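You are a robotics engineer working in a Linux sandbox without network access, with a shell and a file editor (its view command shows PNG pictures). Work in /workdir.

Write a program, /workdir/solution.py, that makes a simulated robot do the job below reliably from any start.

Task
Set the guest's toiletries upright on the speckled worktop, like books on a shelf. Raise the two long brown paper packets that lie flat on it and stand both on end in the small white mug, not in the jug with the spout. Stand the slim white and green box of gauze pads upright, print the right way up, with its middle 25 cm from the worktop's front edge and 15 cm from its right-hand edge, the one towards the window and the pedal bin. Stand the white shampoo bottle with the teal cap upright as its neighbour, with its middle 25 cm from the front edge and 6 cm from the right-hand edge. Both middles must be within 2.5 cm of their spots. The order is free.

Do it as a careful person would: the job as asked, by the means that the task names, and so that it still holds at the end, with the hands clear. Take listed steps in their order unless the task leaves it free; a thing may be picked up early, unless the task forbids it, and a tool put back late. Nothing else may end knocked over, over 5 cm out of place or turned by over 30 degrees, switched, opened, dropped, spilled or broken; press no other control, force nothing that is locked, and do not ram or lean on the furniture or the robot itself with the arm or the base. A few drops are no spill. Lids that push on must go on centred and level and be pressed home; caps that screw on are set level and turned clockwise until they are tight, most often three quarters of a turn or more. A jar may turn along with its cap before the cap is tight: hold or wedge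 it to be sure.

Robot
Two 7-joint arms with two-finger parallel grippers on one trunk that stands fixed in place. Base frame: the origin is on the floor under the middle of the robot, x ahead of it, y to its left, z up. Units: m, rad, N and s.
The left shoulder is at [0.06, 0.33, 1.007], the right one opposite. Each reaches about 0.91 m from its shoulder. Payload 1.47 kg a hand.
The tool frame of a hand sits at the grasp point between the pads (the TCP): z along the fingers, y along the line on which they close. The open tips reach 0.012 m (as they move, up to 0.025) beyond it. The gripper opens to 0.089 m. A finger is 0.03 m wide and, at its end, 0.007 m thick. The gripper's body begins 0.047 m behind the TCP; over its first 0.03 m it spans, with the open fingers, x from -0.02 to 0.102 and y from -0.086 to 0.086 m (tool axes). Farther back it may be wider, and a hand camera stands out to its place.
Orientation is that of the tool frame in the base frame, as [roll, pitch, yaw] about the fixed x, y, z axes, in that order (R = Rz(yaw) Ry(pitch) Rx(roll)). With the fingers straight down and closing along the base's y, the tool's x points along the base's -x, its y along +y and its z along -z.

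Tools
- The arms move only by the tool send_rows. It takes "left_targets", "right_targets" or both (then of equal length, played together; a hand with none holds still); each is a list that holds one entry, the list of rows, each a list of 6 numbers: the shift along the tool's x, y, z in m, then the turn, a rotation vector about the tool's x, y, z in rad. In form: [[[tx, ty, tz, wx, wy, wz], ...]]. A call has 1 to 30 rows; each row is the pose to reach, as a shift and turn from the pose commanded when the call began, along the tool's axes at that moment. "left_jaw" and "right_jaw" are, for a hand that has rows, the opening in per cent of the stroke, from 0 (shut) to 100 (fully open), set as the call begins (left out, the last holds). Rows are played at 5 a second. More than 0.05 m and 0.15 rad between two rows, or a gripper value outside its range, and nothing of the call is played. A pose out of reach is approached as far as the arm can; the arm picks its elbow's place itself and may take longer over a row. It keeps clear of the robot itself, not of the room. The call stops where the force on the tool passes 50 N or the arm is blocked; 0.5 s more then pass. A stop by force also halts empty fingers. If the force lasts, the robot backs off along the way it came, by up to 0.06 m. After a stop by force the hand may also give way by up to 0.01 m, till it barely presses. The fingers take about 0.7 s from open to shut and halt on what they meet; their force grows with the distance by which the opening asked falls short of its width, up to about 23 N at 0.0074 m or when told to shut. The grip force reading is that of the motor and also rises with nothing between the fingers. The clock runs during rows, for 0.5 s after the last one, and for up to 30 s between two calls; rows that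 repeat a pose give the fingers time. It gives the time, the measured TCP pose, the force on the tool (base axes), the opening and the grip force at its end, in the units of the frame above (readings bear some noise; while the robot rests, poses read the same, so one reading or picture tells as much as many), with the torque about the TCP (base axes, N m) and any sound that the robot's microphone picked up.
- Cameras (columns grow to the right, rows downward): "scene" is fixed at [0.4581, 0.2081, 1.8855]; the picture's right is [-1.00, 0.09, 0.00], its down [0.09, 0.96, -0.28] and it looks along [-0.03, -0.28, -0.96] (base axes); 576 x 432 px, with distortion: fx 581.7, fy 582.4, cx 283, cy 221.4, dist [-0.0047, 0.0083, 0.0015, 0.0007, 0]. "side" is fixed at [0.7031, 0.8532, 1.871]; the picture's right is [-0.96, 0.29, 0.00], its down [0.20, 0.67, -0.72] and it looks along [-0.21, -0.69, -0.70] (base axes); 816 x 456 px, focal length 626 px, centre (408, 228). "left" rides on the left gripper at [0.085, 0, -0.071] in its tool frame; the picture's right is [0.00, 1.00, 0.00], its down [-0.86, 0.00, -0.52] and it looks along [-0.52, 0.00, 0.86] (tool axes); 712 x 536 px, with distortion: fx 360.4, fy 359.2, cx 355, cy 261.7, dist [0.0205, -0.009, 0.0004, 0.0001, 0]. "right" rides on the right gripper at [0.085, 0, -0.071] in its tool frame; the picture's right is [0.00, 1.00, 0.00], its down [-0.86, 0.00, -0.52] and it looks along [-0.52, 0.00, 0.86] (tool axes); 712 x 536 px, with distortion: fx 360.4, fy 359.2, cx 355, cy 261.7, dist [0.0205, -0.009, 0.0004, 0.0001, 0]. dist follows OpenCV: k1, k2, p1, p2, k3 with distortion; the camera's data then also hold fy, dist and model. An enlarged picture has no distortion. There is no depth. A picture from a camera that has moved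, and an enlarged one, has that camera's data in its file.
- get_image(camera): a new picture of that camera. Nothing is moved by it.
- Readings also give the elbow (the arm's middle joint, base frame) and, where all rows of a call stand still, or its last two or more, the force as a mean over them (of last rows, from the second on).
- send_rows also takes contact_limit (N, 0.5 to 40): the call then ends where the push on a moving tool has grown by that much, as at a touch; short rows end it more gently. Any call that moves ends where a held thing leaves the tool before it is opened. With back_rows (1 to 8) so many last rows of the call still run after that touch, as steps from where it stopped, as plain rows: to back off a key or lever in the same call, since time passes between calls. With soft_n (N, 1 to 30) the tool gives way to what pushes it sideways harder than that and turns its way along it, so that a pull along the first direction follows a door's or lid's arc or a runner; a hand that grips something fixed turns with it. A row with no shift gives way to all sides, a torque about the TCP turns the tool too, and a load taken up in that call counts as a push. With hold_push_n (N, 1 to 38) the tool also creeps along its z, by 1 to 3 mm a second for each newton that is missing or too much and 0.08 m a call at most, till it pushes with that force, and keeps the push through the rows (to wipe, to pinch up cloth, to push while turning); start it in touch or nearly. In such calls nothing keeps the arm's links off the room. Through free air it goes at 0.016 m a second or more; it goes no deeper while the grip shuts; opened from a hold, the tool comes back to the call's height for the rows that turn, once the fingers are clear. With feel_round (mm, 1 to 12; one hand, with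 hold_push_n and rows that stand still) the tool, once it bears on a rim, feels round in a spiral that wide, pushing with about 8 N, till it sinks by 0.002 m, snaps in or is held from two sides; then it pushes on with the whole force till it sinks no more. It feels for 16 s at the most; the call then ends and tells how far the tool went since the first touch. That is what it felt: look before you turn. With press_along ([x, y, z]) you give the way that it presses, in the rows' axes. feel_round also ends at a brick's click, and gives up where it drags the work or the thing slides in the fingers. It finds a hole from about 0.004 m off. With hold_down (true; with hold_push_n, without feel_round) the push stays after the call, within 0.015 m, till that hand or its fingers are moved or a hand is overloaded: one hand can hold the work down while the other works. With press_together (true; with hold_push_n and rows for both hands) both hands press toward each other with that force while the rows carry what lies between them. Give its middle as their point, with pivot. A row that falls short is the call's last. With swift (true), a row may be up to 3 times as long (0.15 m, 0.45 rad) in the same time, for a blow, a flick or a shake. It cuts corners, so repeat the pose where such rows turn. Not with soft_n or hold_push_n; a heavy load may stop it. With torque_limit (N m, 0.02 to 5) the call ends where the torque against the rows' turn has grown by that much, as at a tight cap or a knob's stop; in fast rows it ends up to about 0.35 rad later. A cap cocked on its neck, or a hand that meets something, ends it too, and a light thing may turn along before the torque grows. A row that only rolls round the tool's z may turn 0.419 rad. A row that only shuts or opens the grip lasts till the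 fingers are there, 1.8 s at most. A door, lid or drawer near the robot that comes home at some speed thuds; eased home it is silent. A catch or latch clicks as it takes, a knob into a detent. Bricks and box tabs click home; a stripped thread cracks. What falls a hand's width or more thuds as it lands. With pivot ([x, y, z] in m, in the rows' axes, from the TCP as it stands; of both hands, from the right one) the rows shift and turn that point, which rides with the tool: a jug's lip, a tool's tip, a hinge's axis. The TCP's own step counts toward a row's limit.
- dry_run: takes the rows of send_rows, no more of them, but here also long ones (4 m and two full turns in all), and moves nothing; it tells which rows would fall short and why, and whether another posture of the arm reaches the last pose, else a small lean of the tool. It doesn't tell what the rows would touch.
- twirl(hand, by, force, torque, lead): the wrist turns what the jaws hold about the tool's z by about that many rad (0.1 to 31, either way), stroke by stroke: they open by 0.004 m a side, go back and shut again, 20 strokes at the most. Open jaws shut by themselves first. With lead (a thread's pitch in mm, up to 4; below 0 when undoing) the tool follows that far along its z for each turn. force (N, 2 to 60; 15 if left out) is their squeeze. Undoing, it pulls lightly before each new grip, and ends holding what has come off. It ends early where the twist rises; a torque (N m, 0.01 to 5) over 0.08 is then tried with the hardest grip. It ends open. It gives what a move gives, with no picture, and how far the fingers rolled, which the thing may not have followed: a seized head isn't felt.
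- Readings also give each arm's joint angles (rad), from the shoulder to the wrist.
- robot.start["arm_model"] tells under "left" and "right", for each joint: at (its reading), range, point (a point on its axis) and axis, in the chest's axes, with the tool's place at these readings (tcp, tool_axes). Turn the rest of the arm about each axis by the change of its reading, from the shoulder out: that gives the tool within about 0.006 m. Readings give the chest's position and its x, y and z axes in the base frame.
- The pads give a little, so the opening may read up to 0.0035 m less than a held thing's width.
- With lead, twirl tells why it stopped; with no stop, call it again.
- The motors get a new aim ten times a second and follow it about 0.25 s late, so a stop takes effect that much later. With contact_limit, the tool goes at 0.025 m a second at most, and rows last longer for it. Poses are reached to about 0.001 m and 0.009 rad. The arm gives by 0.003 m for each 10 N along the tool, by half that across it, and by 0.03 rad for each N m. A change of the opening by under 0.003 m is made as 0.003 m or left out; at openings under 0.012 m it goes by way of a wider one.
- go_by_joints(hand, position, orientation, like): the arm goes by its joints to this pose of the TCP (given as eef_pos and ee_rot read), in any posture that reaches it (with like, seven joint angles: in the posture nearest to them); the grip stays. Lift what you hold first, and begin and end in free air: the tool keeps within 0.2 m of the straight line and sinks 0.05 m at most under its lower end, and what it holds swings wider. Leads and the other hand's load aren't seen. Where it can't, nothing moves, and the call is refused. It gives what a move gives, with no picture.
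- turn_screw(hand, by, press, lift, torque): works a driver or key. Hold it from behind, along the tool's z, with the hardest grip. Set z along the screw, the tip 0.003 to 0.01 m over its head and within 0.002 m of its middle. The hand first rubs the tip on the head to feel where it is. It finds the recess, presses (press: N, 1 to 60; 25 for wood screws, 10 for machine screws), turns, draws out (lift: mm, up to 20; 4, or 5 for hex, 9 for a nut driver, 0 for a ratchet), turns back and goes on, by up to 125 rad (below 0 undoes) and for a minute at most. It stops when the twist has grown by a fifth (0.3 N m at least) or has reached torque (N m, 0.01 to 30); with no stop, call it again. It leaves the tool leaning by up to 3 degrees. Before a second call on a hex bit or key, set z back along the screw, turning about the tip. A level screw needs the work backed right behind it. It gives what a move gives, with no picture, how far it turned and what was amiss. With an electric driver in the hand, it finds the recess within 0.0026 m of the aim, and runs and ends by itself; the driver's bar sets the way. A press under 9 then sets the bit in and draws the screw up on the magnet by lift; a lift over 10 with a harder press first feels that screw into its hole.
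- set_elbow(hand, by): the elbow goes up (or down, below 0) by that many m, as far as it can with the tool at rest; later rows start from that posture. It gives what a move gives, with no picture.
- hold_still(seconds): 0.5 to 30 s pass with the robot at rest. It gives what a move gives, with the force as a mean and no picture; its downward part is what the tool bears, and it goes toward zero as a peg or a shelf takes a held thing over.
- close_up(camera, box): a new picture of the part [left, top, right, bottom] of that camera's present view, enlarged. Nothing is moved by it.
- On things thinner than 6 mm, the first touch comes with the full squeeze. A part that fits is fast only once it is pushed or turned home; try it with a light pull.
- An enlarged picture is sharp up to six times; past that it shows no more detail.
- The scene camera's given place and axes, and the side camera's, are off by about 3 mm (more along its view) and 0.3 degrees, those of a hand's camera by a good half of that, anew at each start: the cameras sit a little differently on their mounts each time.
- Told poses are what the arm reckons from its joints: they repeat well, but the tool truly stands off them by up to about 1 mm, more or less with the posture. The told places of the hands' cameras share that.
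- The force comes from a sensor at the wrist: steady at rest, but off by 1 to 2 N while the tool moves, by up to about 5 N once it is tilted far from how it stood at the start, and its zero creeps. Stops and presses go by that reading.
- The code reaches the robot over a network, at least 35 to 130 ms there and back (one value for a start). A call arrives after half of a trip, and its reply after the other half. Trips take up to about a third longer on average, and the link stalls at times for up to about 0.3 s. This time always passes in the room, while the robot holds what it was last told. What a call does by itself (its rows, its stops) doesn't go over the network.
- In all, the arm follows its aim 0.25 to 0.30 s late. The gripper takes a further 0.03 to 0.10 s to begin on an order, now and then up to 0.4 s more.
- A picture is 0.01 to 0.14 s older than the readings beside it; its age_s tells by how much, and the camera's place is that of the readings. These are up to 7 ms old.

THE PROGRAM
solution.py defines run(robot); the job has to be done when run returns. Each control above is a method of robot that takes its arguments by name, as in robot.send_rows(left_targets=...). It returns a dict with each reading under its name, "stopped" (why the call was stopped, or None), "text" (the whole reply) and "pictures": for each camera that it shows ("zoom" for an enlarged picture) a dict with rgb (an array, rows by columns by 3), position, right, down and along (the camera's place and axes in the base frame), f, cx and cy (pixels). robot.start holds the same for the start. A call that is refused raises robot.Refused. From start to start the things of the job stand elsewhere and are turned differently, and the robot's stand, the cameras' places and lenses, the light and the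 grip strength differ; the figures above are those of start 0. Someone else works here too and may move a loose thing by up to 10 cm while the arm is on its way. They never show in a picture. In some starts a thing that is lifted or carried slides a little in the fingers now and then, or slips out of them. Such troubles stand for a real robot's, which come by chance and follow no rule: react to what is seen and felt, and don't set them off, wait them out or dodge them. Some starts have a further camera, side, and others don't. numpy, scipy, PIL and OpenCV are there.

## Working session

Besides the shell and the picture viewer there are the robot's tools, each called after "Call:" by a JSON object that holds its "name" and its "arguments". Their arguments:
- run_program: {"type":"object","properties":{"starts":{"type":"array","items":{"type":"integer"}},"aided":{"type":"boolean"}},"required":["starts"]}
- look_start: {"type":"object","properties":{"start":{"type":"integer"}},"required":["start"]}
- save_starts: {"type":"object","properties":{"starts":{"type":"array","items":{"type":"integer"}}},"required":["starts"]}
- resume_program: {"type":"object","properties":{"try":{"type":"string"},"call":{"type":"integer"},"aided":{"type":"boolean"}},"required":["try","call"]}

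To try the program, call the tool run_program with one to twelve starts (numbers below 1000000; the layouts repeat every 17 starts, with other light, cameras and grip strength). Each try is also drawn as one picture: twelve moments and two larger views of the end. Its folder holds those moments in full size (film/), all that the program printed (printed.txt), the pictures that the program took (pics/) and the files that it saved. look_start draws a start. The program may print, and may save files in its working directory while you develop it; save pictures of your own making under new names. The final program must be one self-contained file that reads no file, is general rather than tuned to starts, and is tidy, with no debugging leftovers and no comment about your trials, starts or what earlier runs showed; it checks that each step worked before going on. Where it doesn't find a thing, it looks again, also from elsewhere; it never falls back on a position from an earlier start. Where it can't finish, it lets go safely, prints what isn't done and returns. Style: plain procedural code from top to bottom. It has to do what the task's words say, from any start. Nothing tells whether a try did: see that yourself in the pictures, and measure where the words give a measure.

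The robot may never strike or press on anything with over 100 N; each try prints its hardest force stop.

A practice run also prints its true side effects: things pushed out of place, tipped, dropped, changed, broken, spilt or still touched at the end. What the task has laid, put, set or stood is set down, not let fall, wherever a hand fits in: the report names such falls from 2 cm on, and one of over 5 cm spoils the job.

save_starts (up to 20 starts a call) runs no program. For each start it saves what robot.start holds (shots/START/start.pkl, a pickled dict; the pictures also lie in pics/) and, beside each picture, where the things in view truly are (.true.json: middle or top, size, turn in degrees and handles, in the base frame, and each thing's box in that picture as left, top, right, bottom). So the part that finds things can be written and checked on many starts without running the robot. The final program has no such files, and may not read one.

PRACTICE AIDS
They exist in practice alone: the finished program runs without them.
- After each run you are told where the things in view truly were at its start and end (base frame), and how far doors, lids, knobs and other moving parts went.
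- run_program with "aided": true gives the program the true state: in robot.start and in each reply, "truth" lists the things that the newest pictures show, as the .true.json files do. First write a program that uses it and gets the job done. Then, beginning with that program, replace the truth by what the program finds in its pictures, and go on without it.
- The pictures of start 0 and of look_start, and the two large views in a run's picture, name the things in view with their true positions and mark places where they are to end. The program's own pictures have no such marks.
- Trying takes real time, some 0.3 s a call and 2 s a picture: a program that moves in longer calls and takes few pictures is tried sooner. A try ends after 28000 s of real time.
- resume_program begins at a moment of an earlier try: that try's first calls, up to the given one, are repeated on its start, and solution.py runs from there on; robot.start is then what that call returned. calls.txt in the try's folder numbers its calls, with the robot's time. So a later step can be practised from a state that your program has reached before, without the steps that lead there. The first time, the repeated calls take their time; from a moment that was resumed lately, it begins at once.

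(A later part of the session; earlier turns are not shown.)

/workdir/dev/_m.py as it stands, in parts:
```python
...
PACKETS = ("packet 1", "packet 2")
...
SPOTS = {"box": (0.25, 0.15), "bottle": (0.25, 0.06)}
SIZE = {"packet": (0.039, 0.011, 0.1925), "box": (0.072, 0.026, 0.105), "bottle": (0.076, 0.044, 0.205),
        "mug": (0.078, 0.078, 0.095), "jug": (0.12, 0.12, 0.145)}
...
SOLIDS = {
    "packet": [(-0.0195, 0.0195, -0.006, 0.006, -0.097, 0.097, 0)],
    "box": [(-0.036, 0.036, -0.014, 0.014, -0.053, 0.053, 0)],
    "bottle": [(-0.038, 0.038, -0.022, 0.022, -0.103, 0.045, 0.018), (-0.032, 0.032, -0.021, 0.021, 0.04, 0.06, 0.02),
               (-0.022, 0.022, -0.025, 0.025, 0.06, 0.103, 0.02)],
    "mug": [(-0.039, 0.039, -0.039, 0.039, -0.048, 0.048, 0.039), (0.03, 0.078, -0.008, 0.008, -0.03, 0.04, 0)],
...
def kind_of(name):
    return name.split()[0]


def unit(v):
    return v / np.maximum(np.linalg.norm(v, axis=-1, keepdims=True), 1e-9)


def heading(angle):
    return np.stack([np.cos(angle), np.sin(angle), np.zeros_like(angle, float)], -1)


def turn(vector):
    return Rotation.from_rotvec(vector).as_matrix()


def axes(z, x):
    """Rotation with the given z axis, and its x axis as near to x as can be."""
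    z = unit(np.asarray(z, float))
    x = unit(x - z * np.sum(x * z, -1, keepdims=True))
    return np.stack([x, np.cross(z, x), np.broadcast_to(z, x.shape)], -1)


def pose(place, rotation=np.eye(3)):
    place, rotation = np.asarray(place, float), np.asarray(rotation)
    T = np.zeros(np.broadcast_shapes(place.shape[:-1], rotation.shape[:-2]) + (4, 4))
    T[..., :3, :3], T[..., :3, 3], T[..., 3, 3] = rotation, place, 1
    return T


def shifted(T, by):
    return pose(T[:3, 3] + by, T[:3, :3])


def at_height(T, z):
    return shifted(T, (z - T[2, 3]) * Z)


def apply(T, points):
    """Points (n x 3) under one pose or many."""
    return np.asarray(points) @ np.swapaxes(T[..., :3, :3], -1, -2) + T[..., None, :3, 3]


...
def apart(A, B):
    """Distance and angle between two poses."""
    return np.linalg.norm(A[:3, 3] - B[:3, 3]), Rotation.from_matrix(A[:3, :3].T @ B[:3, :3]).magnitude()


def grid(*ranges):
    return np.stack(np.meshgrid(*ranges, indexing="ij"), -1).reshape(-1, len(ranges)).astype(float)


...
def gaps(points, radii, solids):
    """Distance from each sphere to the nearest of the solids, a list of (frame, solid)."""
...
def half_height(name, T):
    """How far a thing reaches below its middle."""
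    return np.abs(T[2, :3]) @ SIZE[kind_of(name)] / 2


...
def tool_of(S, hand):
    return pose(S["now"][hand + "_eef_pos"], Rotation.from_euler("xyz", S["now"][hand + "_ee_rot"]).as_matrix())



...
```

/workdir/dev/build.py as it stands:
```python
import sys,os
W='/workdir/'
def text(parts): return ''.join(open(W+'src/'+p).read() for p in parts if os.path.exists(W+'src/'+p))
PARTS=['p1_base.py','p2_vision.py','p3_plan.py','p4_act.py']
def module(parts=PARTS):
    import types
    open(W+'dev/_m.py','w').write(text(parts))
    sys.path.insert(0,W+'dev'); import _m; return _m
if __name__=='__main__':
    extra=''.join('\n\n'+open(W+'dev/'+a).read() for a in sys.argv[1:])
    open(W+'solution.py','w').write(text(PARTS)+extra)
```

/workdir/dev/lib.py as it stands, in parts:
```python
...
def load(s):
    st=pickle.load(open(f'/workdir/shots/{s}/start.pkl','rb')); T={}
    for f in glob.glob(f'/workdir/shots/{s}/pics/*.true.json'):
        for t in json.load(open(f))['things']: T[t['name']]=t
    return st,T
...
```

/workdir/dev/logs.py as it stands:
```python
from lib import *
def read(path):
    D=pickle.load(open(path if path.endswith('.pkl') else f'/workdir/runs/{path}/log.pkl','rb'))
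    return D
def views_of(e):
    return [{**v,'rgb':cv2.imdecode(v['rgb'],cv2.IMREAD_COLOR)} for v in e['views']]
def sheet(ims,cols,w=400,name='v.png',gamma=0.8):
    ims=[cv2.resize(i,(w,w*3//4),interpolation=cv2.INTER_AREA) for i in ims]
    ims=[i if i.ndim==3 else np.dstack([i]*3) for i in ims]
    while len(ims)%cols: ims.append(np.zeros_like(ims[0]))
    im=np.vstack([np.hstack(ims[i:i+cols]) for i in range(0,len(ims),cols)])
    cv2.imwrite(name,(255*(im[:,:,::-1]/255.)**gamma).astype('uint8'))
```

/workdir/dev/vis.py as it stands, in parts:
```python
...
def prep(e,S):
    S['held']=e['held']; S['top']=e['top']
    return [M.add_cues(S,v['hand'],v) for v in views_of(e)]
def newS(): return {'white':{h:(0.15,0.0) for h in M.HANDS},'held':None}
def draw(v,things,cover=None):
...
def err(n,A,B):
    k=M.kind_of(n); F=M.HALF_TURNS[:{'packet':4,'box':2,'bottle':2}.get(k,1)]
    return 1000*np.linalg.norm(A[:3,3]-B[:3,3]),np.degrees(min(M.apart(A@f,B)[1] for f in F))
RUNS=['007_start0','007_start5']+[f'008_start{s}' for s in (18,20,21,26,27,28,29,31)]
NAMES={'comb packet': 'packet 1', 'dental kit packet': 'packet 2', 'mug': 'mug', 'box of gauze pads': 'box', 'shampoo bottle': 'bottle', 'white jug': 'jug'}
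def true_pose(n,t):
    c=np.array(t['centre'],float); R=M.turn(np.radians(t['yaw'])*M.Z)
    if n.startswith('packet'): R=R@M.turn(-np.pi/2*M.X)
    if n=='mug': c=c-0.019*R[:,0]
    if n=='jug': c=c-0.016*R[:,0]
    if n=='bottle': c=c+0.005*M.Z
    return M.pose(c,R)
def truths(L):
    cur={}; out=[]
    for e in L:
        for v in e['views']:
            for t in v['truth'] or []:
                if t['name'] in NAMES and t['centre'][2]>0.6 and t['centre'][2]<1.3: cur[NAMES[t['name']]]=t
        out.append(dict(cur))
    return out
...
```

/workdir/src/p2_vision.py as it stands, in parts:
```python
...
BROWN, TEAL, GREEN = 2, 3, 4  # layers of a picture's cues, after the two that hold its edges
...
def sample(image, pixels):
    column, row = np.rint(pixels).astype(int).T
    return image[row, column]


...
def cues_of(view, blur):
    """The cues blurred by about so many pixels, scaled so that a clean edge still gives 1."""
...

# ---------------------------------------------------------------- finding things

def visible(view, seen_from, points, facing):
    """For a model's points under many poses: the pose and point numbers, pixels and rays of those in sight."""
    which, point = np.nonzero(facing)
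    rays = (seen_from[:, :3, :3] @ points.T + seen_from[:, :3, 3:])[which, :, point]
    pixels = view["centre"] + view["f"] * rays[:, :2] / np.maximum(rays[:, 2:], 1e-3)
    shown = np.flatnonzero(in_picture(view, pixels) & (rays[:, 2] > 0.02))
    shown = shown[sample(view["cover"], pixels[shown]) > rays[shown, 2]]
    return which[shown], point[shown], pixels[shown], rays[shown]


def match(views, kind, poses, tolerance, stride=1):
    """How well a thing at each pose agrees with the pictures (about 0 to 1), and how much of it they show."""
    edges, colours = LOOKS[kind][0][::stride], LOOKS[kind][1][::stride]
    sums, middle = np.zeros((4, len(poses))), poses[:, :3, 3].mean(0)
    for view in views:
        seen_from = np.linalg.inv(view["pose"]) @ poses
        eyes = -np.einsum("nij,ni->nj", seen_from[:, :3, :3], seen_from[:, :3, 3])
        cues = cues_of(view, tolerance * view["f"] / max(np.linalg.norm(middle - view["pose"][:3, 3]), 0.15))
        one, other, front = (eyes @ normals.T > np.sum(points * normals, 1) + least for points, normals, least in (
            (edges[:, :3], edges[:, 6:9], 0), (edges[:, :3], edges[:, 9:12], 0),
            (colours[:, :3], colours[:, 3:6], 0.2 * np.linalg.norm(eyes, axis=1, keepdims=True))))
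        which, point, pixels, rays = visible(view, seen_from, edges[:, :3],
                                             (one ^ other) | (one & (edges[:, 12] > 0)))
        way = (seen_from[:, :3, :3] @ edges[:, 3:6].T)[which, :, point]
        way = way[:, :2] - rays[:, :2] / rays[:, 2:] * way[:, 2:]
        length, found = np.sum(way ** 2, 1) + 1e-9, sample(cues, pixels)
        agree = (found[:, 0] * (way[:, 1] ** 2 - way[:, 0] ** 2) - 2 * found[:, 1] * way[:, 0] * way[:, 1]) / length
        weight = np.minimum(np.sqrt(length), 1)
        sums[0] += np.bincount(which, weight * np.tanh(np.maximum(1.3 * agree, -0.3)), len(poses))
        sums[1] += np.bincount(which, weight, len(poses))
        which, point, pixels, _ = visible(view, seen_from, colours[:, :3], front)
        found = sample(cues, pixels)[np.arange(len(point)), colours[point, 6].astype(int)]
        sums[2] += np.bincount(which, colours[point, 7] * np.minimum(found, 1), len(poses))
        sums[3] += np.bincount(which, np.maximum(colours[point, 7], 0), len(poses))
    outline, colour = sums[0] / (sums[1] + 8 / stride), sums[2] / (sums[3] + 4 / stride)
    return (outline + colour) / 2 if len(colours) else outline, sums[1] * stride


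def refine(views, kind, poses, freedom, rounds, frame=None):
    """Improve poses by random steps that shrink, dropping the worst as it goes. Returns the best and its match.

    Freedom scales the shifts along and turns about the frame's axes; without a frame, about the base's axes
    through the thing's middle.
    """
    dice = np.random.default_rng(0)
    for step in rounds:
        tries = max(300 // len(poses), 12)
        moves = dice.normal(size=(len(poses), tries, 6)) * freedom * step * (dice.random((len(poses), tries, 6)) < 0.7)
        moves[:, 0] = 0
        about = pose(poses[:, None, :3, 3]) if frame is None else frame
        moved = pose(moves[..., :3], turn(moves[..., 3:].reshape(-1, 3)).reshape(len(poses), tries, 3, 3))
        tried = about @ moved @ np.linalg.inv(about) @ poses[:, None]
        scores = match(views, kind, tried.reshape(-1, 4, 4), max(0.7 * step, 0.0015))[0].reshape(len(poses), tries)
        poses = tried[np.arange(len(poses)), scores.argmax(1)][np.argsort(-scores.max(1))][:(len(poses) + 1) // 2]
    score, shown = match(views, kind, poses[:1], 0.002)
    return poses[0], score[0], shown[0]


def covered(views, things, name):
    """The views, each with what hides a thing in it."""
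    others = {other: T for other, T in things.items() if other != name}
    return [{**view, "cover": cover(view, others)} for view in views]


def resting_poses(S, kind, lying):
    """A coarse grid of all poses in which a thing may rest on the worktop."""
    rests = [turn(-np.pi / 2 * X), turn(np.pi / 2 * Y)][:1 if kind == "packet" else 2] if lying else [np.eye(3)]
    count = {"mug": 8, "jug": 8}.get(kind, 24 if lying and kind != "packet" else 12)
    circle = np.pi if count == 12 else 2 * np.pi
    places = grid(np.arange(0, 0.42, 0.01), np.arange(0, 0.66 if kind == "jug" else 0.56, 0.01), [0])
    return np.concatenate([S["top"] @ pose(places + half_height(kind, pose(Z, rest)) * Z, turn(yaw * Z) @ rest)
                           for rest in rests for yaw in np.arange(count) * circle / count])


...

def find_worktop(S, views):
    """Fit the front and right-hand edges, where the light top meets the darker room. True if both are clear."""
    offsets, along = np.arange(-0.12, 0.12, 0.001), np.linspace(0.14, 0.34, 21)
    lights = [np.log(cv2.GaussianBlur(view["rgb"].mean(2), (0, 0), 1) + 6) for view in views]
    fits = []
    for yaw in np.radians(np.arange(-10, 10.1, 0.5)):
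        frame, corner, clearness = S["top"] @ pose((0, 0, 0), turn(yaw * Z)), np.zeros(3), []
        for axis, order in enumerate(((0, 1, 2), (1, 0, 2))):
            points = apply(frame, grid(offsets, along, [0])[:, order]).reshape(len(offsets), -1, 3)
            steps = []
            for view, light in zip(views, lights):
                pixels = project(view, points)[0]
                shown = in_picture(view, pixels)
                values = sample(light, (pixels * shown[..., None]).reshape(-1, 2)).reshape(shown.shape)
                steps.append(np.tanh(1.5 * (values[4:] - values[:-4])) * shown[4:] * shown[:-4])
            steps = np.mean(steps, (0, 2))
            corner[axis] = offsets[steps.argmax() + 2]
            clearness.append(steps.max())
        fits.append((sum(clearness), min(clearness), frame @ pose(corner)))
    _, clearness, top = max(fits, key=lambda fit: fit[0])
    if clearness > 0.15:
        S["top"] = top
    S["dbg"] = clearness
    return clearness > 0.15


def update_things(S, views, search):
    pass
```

```bash
cd /workdir/dev; export OMP_NUM_THREADS=1 OPENBLAS_NUM_THREADS=1; python - <<'E'
p='/workdir/src/p2_vision.py'; s=open(p).read()
s=s.replace('''    return (outline + colour) / 2 if len(colours) else outline, sums[1] * stride''','''    both = (outline + colour) / 4 + np.minimum(outline, colour) / 2
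    return both if len(colours) else outline, sums[1] * stride''')
s=s.replace('''    S["dbg"] = clearness\n''','')
open(p,'w').write(s)
E
cat > v7.py <<'E'
from vis import *
# scores of true poses (after local refit) in the two-camera looks, and of poses displaced by 5 cm
import collections
res=collections.defaultdict(list); dice=np.random.default_rng(0)
for r in RUNS[int(sys.argv[1])::2]:
    L=read(r)['log']; S=newS(); TR=truths(L)
    for i,e in enumerate(L):
        V=prep(e,S)
        if e['search']: continue
        TT={n:true_pose(n,t) for n,t in TR[i].items() if t['tilt']<3}
        for n in M.PACKETS+('box','bottle'):
            if (n not in TT or (e['held'] and e['held'][0]==n)) and n in e['after']: TT[n]=e['after'][n]
        for n in TT:
            if (e['held'] and e['held'][0]==n) or TR[i][n]['tilt']>3: continue
            k=M.kind_of(n); cv=M.covered(V,TT,n); fr=np.array([1,1,0,0,0,25]); st=(0.004,0.003,0.002,0.001)
            T,sc,sh=M.refine(cv,k,TT[n][None],fr,st)
            F=M.shifted(TT[n],0.05*M.heading(np.array(dice.uniform(0,7))))
            _,fs,fh=M.refine(cv,k,F[None],fr,st)
            res[k].append((int(r[9:]),i,sc,sh,*err(n,T,TT[n]),fs,fh))
pickle.dump(dict(res),open(f'v7_{sys.argv[1]}.pkl','wb'))
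E
time (python v7.py 0 & python v7.py 1; wait); cat > v8.py <<'E'
import pickle,numpy as np
np.set_printoptions(precision=2,suppress=True,linewidth=200)
A=[pickle.load(open(f'v7_{i}.pkl','rb')) for i in (0,1)]
for k in A[0]:
    a=np.array(A[0][k]+A[1][k]); print(k,len(a))
    for lo,hi in ((0,10),(10,20),(20,30),(30,45),(45,999)):
        b=a[(a[:,3]>=lo)&(a[:,3]<hi)]; f=a[(a[:,7]>=lo)&(a[:,7]<hi)]
        if len(b): print('  shown',lo,hi,len(b),'score',np.percentile(b[:,2],(0,5,50)),'err',np.percentile(b[:,4],(50,95,100)),'deg',np.percentile(b[:,5],(50,95,100)),'false',np.percentile(f[:,6],(50,95,100)) if len(f) else '', 'worst',b[b[:,2].argmin(),:2])
E
python v8.py
```

```text
packet 304
  shown 0 10 1 score [0.47 0.47 0.47] err [2.09 2.09 2.09] deg [0.83 0.83 0.83] false [0.23 0.24 0.24] worst [27.  8.]
  shown 10 20 5 score [0.57 0.57 0.62] err [2.85 4.81 5.26] deg [1.07 2.24 2.46] false [0.1  0.4  0.45] worst [18.  9.]
  shown 20 30 53 score [0.58 0.63 0.72] err [3.59 7.34 8.48] deg [0.28 1.06 1.33] false [0.38 0.55 0.61] worst [27.  7.]
  shown 30 45 71 score [0.64 0.71 0.75] err [2.23 5.05 7.2 ] deg [0.23 1.06 1.77] false [0.26 0.55 0.67] worst [0. 5.]
  shown 45 999 174 score [0.61 0.7  0.79] err [2.48 4.99 7.46] deg [0.23 1.1  2.27] false [0.33 0.6  0.68] worst [0. 3.]
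mug 211
  shown 20 30 1 score [0.55 0.55 0.55] err [4.31 4.31 4.31] deg [1.45 1.45 1.45] false [0.16 0.16 0.16] worst [27. 36.]
  shown 30 45 12 score [0.44 0.45 0.49] err [3.35 5.42 5.47] deg [3.62 8.64 8.81] false [0.14 0.26 0.27] worst [18. 23.]
  shown 45 999 198 score [0.46 0.51 0.56] err [3.17 8.18 9.18] deg [ 3.21  8.65 14.07] false [0.13 0.25 0.31] worst [18. 13.]
bottle 181
  shown 0 10 1 score [0.1 0.1 0.1] err [4.4 4.4 4.4] deg [0.03 0.03 0.03] false [0.05 0.05 0.05] worst [20.  3.]
  shown 10 20 3 score [0.12 0.12 0.14] err [3.58 4.8  4.93] deg [ 6.96 10.56 10.96] false [0.06 0.06 0.06] worst [18. 23.]
  shown 20 30 4 score [0.15 0.15 0.37] err [ 5.05 11.09 12.13] deg [0.97 4.6  5.19] false [0.08 0.09 0.1 ] worst [27.  3.]
  shown 30 45 11 score [0.16 0.16 0.47] err [3.95 6.06 6.22] deg [ 5.54 12.15 12.21] false [0.08 0.23 0.32] worst [21. 17.]
  shown 45 999 162 score [0.14 0.61 0.68] err [ 2.86 11.21 17.07] deg [ 3.59 10.78 18.42] false [0.12 0.33 0.49] worst [28.  9.]
box 191
  shown 0 10 1 score [0.11 0.11 0.11] err [13.12 13.12 13.12] deg [3.14 3.14 3.14] false [0.11 0.12 0.12] worst [18.  8.]
  shown 10 20 2 score [0.5  0.5  0.53] err [2.19 2.3  2.31] deg [3.52 4.11 4.17] false [0.14 0.15 0.15] worst [18. 10.]
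  shown 20 30 14 score [0.46 0.47 0.57] err [3.16 5.44 5.71] deg [1.27 4.74 6.18] false [0.15 0.26 0.27] worst [28. 17.]
  shown 30 45 62 score [0.37 0.39 0.5 ] err [ 3.8  10.46 11.26] deg [1.97 4.69 7.05] false [0.11 0.2  0.22] worst [26. 27.]
  shown 45 999 112 score [0.37 0.43 0.53] err [2.23 6.13 7.44] deg [ 1.83  4.73 10.77] false [0.12 0.2  0.32] worst [26. 19.]
jug 211
  shown 0 10 2 score [0.07 0.08 0.13] err [ 6.26 10.65 11.14] deg [ 6.62 11.73 12.3 ] false [0.17 0.32 0.34] worst [18.  7.]
  shown 10 20 5 score [0.34 0.36 0.45] err [ 5.61 12.34 14.  ] deg [1.44 2.64 2.87] false [0.19 0.19 0.19] worst [18.  8.]
  shown 20 30 2 score [0.49 0.49 0.49] err [4.12 5.73 5.91] deg [1.59 3.02 3.18] false [0.21 0.28 0.29] worst [20. 21.]
  shown 30 45 8 score [0.47 0.48 0.51] err [6.16 8.53 9.04] deg [2.98 6.96 7.04] false [0.2  0.3  0.31] worst [31. 22.]
  shown 45 999 194 score [0.45 0.49 0.51] err [4.08 8.03 9.89] deg [0.87 3.65 7.93] false [0.14 0.32 0.42] worst [18.  1.]
real	1m0.814s
user	1m57.448s
sys	0m0.926s
```

```bash
cd /workdir/dev; export OMP_NUM_THREADS=1 OPENBLAS_NUM_THREADS=1; python - <<'E'
p='/workdir/src/p2_vision.py'; s=open(p).read()
s=s.replace('''    both = (outline + colour) / 4 + np.minimum(outline, colour) / 2
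    return both if len(colours) else outline, sums[1] * stride''','''    if not len(colours):
        return outline, sums[1] * stride
    return (outline + colour) / 4 + np.minimum(outline, colour) / 2, np.minimum(sums[1], 3 * sums[3]) * stride''')
a=s.index('def refine('); b=s.index('def covered(')
s=s[:a]+'''def best_fit(views, kind, poses, freedom, expected=None, frame=None):
    """The best pose that can be reached from a choice of poses, with its score and how much of it shows.

    The best of the choice are improved by random steps that shrink. Freedom scales the shifts along and turns
    about the frame's axes; without a frame, about the base's axes through the thing's middle. Where the
    pictures leave it open, the fit stays near the expected pose.
    """
    def merit(poses, tolerance, stride=1):
        scores = np.concatenate([match(views, kind, poses[i:i + 3000], tolerance, stride)[0]
                                 for i in range(0, len(poses), 3000)])
        if expected is None:
            return scores
        return scores - 1.5 * np.linalg.norm(apply(poses - expected, np.outer((-0.5, 0.5), SIZE[kind])), axis=2).mean(1)

    if len(poses) > 1500:
        poses = poses[np.argsort(-merit(poses, 0.006, 3))[:1500]]
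    poses = poses[np.argsort(-merit(poses, 0.005))[:48 if expected is None else 8]]
    dice = np.random.default_rng(0)
    for step in (0.005, 0.004, 0.003, 0.003, 0.002, 0.002, 0.0015, 0.001, 0.001):
        shape = (len(poses), max(60 * np.count_nonzero(freedom) // len(poses), 12), 6)
        moves = dice.normal(size=shape) * freedom * step * (dice.random(shape) < 0.7)
        moves[:, 0] = 0
        about = pose(poses[:, None, :3, 3]) if frame is None else frame
        moved = pose(moves[..., :3], turn(moves[..., 3:].reshape(-1, 3)).reshape(*shape[:2], 3, 3))
        tried = about @ moved @ np.linalg.inv(about) @ poses[:, None]
        scores = merit(tried.reshape(-1, 4, 4), max(0.7 * step, 0.0015)).reshape(shape[:2])
        poses = tried[np.arange(len(poses)), scores.argmax(1)][np.argsort(-scores.max(1))][:(len(poses) + 1) // 2]
    score, shown = match(views, kind, poses[:1], 0.002)
    return {"pose": poses[0], "score": score[0], "shown": shown[0]}


'''+s[b:]
a=s.index('def resting_poses('); b=s.index('def find_worktop(')
s=s[:a]+'''def resting_poses(S, kind, rest, turns):
    """A coarse grid of the poses in which a thing may rest on the worktop, turned so many ways about the upright."""
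    places = grid(np.arange(0, 0.42, 0.01), np.arange(0, 0.66, 0.01), [half_height(kind, pose(Z, rest))])
    return np.concatenate([S["top"] @ pose(places, turn(yaw * Z) @ rest) for yaw in turns])


def brown_poses(S, views):
    """Poses of a packet along random lines through the places in the air that look brown from all sides."""
    points = apply(S["top"], grid(*(np.arange(0.01, end, 0.008) for end in (0.44, 0.66, 0.23))))
    votes, sights = np.zeros((2, len(points)))
    for view in views:
        _, point, pixels, _ = visible(view, np.linalg.inv(view["pose"])[None], points, np.ones((1, len(points))))
        votes[point] += sample(cues_of(view, 3), pixels)[:, BROWN]
        sights[point] += 1
    points, dice = points[(votes > 0.55 * sights) & (sights > 1)], np.random.default_rng(0)
    if len(points) < 5:
        return np.zeros((0, 4, 4))
    inner, end = points[dice.integers(len(points), size=(2, 9000))]
    along = unit(end - inner + 1e-4)
    return pose(end - (SIZE["packet"][2] / 2 - 0.004) * along, axes(along, dice.normal(size=along.shape)))


def search(S, views, name, others):
    """The best fit anywhere on the worktop, clear of the other things. The likelier ways to rest are tried first."""
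    kind, half_circle, circle = kind_of(name), np.arange(12) * np.pi / 12, np.arange(24) * np.pi / 12
    solids = [(T, solid) for other, T in others.items() for solid in SOLIDS[kind_of(other)][:1]]
    best = {"score": 0}
    for way in {"packet": ("flat", "loose"), "mug": ("upright",), "jug": ("upright",)}.get(kind, WAYS_TO_REST):
        if way == "upright":
            poses = resting_poses(S, kind, np.eye(3), half_circle if kind in SPOTS else circle[::3])
        elif way == "loose":
            poses = brown_poses(S, views) if kind == "packet" else np.array([best["pose"]] * 48 * ("pose" in best))
        else:
            poses = resting_poses(S, kind, RESTS[way], half_circle if kind == "packet" else circle)
        if solids and kind != "packet" and len(poses):
            poses = poses[gaps(poses[:, :3, 3], 0.4 * SIZE[kind][1], solids) > 0]
        if len(poses):
            fit = best_fit(views, kind, poses, LOOSE if way == "loose" else SLIDING)
            if fit["shown"] > LEAST_SHOWN and fit["score"] > best["score"] + 0.05:
                best = fit
        if best["score"] > SCORES[kind][1]:
            break
    return best


def refit(S, views, name):
    """The best fit near where a thing was last known to be."""
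    kind, T, shifts = kind_of(name), S["things"][name], np.arange(-0.032, 0.033, 0.008)
    if S["held"] and S["held"][0] == name:
        tool, moves = tool_of(S, S["held"][1]), grid(shifts, [0], shifts, np.arange(-0.6, 0.61, 0.1))
        poses = tool @ pose(moves[:, :3], turn(moves[:, 3:] * Y)) @ np.linalg.inv(tool) @ T
        return best_fit(views, kind, poses, GRIPPED, T, tool)
    up = np.abs(T[2, :3]).argmax()
    rest = pose(T[:3, 3], np.roll(axes(np.sign(T[2, up]) * Z, T[:3, up - 2]), up - 2, 1))
    rest = at_height(rest, S["top"][2, 3] + half_height(name, rest))
    distance, angle = apart(rest, T)
    if kind in ("mug", "jug") or (distance < 0.012 and angle < 0.12 and (kind != "packet" or up == 1)):
        return best_fit(views, kind, pose(rest[:3, 3] + grid(shifts, shifts, [0]), rest[:3, :3]), SLIDING, rest)
    return best_fit(views, kind, np.array([T] * 8), LOOSE, T)


'''+s[b:]
a=s.index('def update_things(')
s=s[:a]+'''def update_things(S, views):
    """Bring the things' poses up to date. What is neither found nor hidden from the cameras is forgotten."""
    known = S["things"]
    fits = {name: refit(S, covered(views, known, name), name) for name in known}
    found = {}
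    for name, fit in fits.items():
        least, sure = SCORES[kind_of(name)]
        if S["held"] and S["held"][0] == name:
            found[name] = fit["pose"] if fit["score"] > least else known[name]
        elif fit["score"] > sure or fit["shown"] < LEAST_SHOWN:
            found[name] = fit["pose"] if fit["score"] > sure else known[name]
    for name in [name for name in SEARCH_ORDER if name not in found]:
        fit = search(S, covered(views, found, name), name, found)
        if name in fits and fit["score"] < fits[name]["score"] + 0.08:
            fit = fits[name]
        if fit["score"] > SCORES[kind_of(name)][0]:
            found[name] = fit["pose"]
    for name in set(found) & set(known):
        near = [view for view in views if apart(view["pose"], known[name])[0] < 0.35]
        distance, angle = apart(known[name], found[name])
        if len(views) < 4 and distance < 0.015 and angle < 0.3:
            if match(covered(near, found, name), kind_of(name), found[name][None], 0.002)[1][0] < LEAST_SHOWN:
                found[name] = known[name]
    S["things"] = found
    S["fits"] = fits
'''
s=s.replace('''# ---------------------------------------------------------------- finding things
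''','''# ---------------------------------------------------------------- finding things

# The least score at which a fit is believed, and the score above which no better one is looked for.
SCORES = {"packet": (0.45, 0.68), "box": (0.3, 0.4), "bottle": (0.33, 0.52), "mug": (0.38, 0.46), "jug": (0.38, 0.44)}
LEAST_SHOWN = 18  # points of a thing's outline that must be in sight to tell anything about it
SEARCH_ORDER = ("bottle", "jug", "mug", "box") + PACKETS
WAYS_TO_REST = ("upright", "flat", "on edge", "loose")
RESTS = {"flat": turn(-np.pi / 2 * X), "on edge": turn(np.pi / 2 * Y)}
SLIDING, LOOSE, GRIPPED = np.array([(1, 1, 0, 0, 0, 25), (1, 1, 1, 15, 15, 20), (1, 0.3, 1, 2, 12, 2)])

''')
open(p,'w').write(s)
E
cat > v9.py <<'E'
from vis import *
# replay a logged run with the real vision
def replay(r,verbose=False):
    D=read(r); L=D['log']; S=newS(); TR=truths(L); S['things']={}; rows=[]
    for i,e in enumerate(L):
        V=prep(e,S); S['now']=e['now']
        if i and L[i-1]['held'] and not e['held']: n=L[i-1]['held'][0]; S['things'][S['map'][n]]=e['things'][n]
        S['map']={n:n for n in M.THINGS}
        if all(p in S['things'] and p in e['things'] for p in M.PACKETS) and e['things']:
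            d=lambda a,b:M.apart(S['things'][a],e['things'][b])[0]
            if not e['held'] or not L[i-1]['held']: S['swap']=d('packet 1','packet 2')+d('packet 2','packet 1')<d('packet 1','packet 1')+d('packet 2','packet 2')
        if S.get('swap'): S['things']['packet 1'],S['things']['packet 2']=S['things']['packet 2'],S['things']['packet 1']; S['swap']=False
        if e['held']: n=e['held'][0]; S['things'][n]=e['things'][n]
        t=time.process_time(); M.update_things(S,V); t=time.process_time()-t
        out=[]
        for n in M.THINGS:
            if n not in S['things']: out.append(f'{n}:LOST(%.2f,%d)'%(S['fits'][n]['score'],S['fits'][n]['shown']) if n in S['fits'] else f'{n}:NONE'); continue
            T=S['things'][n]; held=e['held'] and e['held'][0]==n
            c=[(np.linalg.norm(true_pose(m,x)[:3,3]-T[:3,3])*1000,x) for m,x in TR[i].items() if M.kind_of(m)==M.kind_of(n)]
            d,x=min(c,key=lambda a:a[0]); f=S['fits'].get(n,{'score':0,'shown':0})
            up=2 if n not in M.PACKETS else 1
            tl=np.degrees(np.arccos(abs(T[2,up])))
            if d>(9 if n=='jug' else 6.5) or held or (verbose and x['tilt']>3): out.append('%s%s %.0fmm tilt %.0f/%.0f (%.2f,%d)'%('H:' if held else '',n,d,tl,x['tilt'],f['score'],f['shown']))
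        if out: print(r[9:],i,'S' if e['search'] else 'w','%.1fs'%t,' | '.join(out),flush=True)
for r in sys.argv[1:]: replay([x for x in RUNS if x.endswith('start'+r)][0] if r.isdigit() else r,True)
E
python v9.py 0 > o0.txt & python v9.py 27 > o1.txt; wait; cat o0.txt o1.txt
```

```text
0 1 w 0.6s box 7mm tilt 0/0 (0.42,65) | packet 1 7mm tilt 3/0 (0.77,70)
0 2 w 0.6s packet 1 7mm tilt 4/0 (0.77,64)
0 3 w 0.6s packet 1 7mm tilt 2/0 (0.77,58)
0 4 w 0.7s H:box 8mm tilt 0/0 (0.51,58) | packet 1 7mm tilt 1/0 (0.76,67)
0 5 w 0.7s H:box 6mm tilt 1/0 (0.47,57) | packet 1 7mm tilt 1/0 (0.70,41)
0 10 w 0.7s H:bottle 1mm tilt 0/0 (0.60,57)
0 11 w 0.7s H:bottle 1mm tilt 0/1 (0.65,30)
0 15 w 0.6s packet 1 7mm tilt 5/0 (0.82,61)
0 16 w 0.7s H:packet 1 7mm tilt 0/0 (0.76,64)
0 17 w 0.6s H:packet 1 7mm tilt 80/85 (0.72,44)
0 18 S 1.1s packet 1 3mm tilt 77/76 (0.69,43)
0 19 w 1.5s packet 1 22mm tilt 83/0 (0.62,21)
0 20 w 0.6s packet 1 22mm tilt 83/0 (0.73,57) | packet 2 7mm tilt 7/0 (0.76,21)
0 21 w 1.3s packet 1 22mm tilt 83/0 (0.66,30)
0 22 w 1.4s packet 1 61mm tilt 49/0 (0.10,19) | H:packet 2 0mm tilt 0/0 (0.74,29)
0 23 w 0.7s packet 1 263mm tilt 49/76 (0.12,0) | H:packet 2 6mm tilt 78/83 (0.68,47)
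0 24 S 2.3s packet 1:LOST(0.08,139) | packet 2 4mm tilt 63/63 (0.68,45)
27 4 w 0.7s H:box 1mm tilt 0/0 (0.58,45)
27 5 w 0.7s H:box 1mm tilt 0/0 (0.54,46)
27 10 w 0.7s H:packet 1 3mm tilt 0/0 (0.78,63)
27 11 w 0.6s H:packet 1 2mm tilt 85/84 (0.76,41)
27 12 S 2.7s packet 1 15mm tilt 63/57 (0.62,44)
27 13 w 1.3s packet 1 15mm tilt 63/57 (0.68,35)
27 14 w 0.7s packet 1 15mm tilt 63/57 (0.68,35)
27 15 w 1.3s packet 1 15mm tilt 63/57 (0.66,31)
27 16 w 1.4s H:bottle 16mm tilt 3/0 (0.65,51) | packet 1 15mm tilt 63/57 (0.66,32)
27 17 w 0.7s H:bottle 3mm tilt 1/2 (0.64,69) | packet 1 15mm tilt 63/57 (0.58,17)
27 18 w 0.8s H:bottle 4mm tilt 2/2 (0.65,69) | packet 1 15mm tilt 63/57 (0.58,17)
27 19 w 0.7s H:bottle 5mm tilt 3/2 (0.64,69) | packet 1 15mm tilt 63/57 (0.58,17)
27 20 w 0.7s H:bottle 4mm tilt 2/2 (0.65,69) | packet 1 15mm tilt 63/57 (0.58,17)
27 21 w 0.7s H:bottle 5mm tilt 2/2 (0.65,69) | packet 1 15mm tilt 63/57 (0.58,17)
27 22 w 0.7s H:bottle 4mm tilt 2/2 (0.65,69) | packet 1 15mm tilt 63/57 (0.58,17)
27 23 w 1.5s H:bottle 5mm tilt 1/2 (0.64,69) | packet 1 15mm tilt 63/57 (0.61,21)
27 24 w 1.5s H:bottle 5mm tilt 15/15 (0.60,69) | packet 1 15mm tilt 63/57 (0.57,21)
27 25 S 2.7s packet 1 3mm tilt 59/57 (0.71,44)
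27 26 w 1.4s packet 1 3mm tilt 59/57 (0.63,22)
27 27 w 1.3s packet 1 3mm tilt 59/57 (0.58,18)
27 28 w 1.3s packet 1 62mm tilt 51/0 (0.57,18)
27 29 w 0.6s packet 1 24mm tilt 3/0 (0.13,11) | H:packet 2 2mm tilt 0/0 (0.75,39)
27 30 w 1.3s packet 1 20mm tilt 66/57 (0.02,34) | H:packet 2 3mm tilt 83/98 (0.76,60)
27 31 S 2.7s packet 1 5mm tilt 59/59 (0.68,40) | packet 2 2mm tilt 88/91 (0.67,55)
27 32 w 2.0s packet 1 5mm tilt 59/59 (0.63,26) | packet 2 2mm tilt 88/91 (0.59,36)
27 33 w 2.1s packet 1 5mm tilt 59/59 (0.63,26) | packet 2 2mm tilt 88/91 (0.60,37)
27 34 w 1.3s packet 1 5mm tilt 59/59 (0.56,17) | packet 2 2mm tilt 88/91 (0.64,38)
27 35 w 2.0s H:bottle 2mm tilt 1/0 (0.65,57) | packet 1 5mm tilt 59/59 (0.62,25) | packet 2 91mm tilt 89/91 (0.49,22)
27 36 w 1.0s H:bottle 1mm tilt 0/0 (0.60,21) | packet 1 5mm tilt 59/59 (0.56,17) | packet 2:LOST(0.41,31)
27 37 S 3.9s packet 1 4mm tilt 59/59 (0.65,44) | packet 2 3mm tilt 87/91 (0.00,0)/workdir/dev/v9.py:22: RuntimeWarning: invalid value encountered in arccos
  tl=np.degrees(np.arccos(abs(T[2,up])))
/workdir/dev/v9.py:22: RuntimeWarning: invalid value encountered in arccos
  tl=np.degrees(np.arccos(abs(T[2,up])))
```

```bash
cd /workdir/dev; export OMP_NUM_THREADS=1 OPENBLAS_NUM_THREADS=1; sed -i 's/T\[:3, up - 2\]), up - 2, 1))/T[:3, (up + 1) % 3]), up + 1, 1))/' ../src/p2_vision.py; sed -i 's/np.arccos(abs(T\[2,up\]))/np.arccos(min(1,abs(T[2,up])))/' v9.py
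python - <<'E'
s=open('/workdir/dev/v9.py').read()
s=s.replace("        if out: print(","        if out and DRAW and i in DRAW: ims.extend(draw(v,S['things']) for v in V)\n        if out: print(")
s=s.replace("def replay(","import os\nDRAW=eval(os.environ.get('DRAW','[]')); ims=[]\ndef replay(")
s+="\nif ims: sheet(ims,4,470,gamma=0.8)\n"
open('/workdir/dev/v9.py','w').write(s)
E
DRAW="[18,19,22,23,24]" python v9.py 0 > o0.txt & python v9.py 21 > o1.txt; wait; cat o0.txt o1.txt
```

```text
0 1 w 1.2s box 7mm tilt 0/0 (0.42,65) | packet 1 17mm tilt 79/0 (0.60,70)
0 2 w 0.6s packet 1 17mm tilt 79/0 (0.70,66)
0 4 w 1.3s H:box 8mm tilt 0/0 (0.51,58) | packet 1 10mm tilt 47/0 (0.55,67)
0 5 w 0.6s H:box 6mm tilt 1/0 (0.47,57) | packet 1 10mm tilt 47/0 (0.45,9)
0 6 S 2.2s packet 1 10mm tilt 48/0 (0.66,137)
0 10 w 0.7s H:bottle 1mm tilt 0/0 (0.60,57)
0 11 w 0.6s H:bottle 1mm tilt 0/1 (0.65,30)
0 16 w 0.6s H:packet 1 7mm tilt 0/0 (0.76,64)
0 17 w 0.6s H:packet 1 7mm tilt 80/85 (0.72,44)
0 18 S 1.1s packet 1 3mm tilt 77/76 (0.69,43)
0 19 w 1.3s packet 1 3mm tilt 77/76 (0.62,21)
0 20 w 0.6s packet 1 3mm tilt 77/76 (0.58,14)
0 21 w 0.5s packet 1 3mm tilt 77/76 (0.55,12)
0 22 w 0.6s packet 1 3mm tilt 77/76 (0.57,13) | H:packet 2 3mm tilt 0/0 (0.80,58)
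0 23 w 0.6s packet 1 3mm tilt 77/76 (0.56,12) | H:packet 2 29mm tilt 83/83 (0.73,26)
0 24 S 3.7s packet 1 2mm tilt 68/62 (0.63,33) | packet 2:LOST(0.20,32)
21 4 w 0.7s H:bottle 1mm tilt 0/0 (0.66,57)
21 5 w 0.6s H:bottle 1mm tilt 0/1 (0.65,30)
21 10 w 0.6s H:packet 1 4mm tilt 0/0 (0.78,60)
21 11 w 0.6s H:packet 1 2mm tilt 83/84 (0.78,58)
21 12 S 2.5s packet 1 8mm tilt 61/61 (0.66,37)
21 13 w 1.2s packet 1 8mm tilt 61/61 (0.59,18)
21 14 w 1.0s packet 1 8mm tilt 61/61 (0.59,18)
21 15 w 1.0s packet 1 8mm tilt 61/61 (0.58,18)
21 16 w 1.1s H:box 1mm tilt 0/0 (0.59,45) | packet 1 8mm tilt 61/61 (0.58,18)
21 17 w 1.1s H:box 2mm tilt 0/0 (0.53,39) | packet 1 8mm tilt 61/61 (0.59,18)
21 18 S 2.6s packet 1 9mm tilt 61/61 (0.63,36)
21 19 w 1.3s packet 1 9mm tilt 61/61 (0.59,21)
21 20 w 0.5s packet 1 9mm tilt 61/61 (0.58,17)
21 21 w 1.2s packet 1 56mm tilt 55/0 (0.54,19)
21 22 w 0.6s packet 1 31mm tilt 0/0 (0.08,11) | H:packet 2 4mm tilt 1/0 (0.77,44)
21 23 w 1.0s packet 1:LOST(0.02,34) | H:packet 2 2mm tilt 84/96 (0.74,51)
21 24 S 3.9s packet 1 5mm tilt 83/97 (0.00,0) | packet 2 5mm tilt 83/97 (0.67,59)
```

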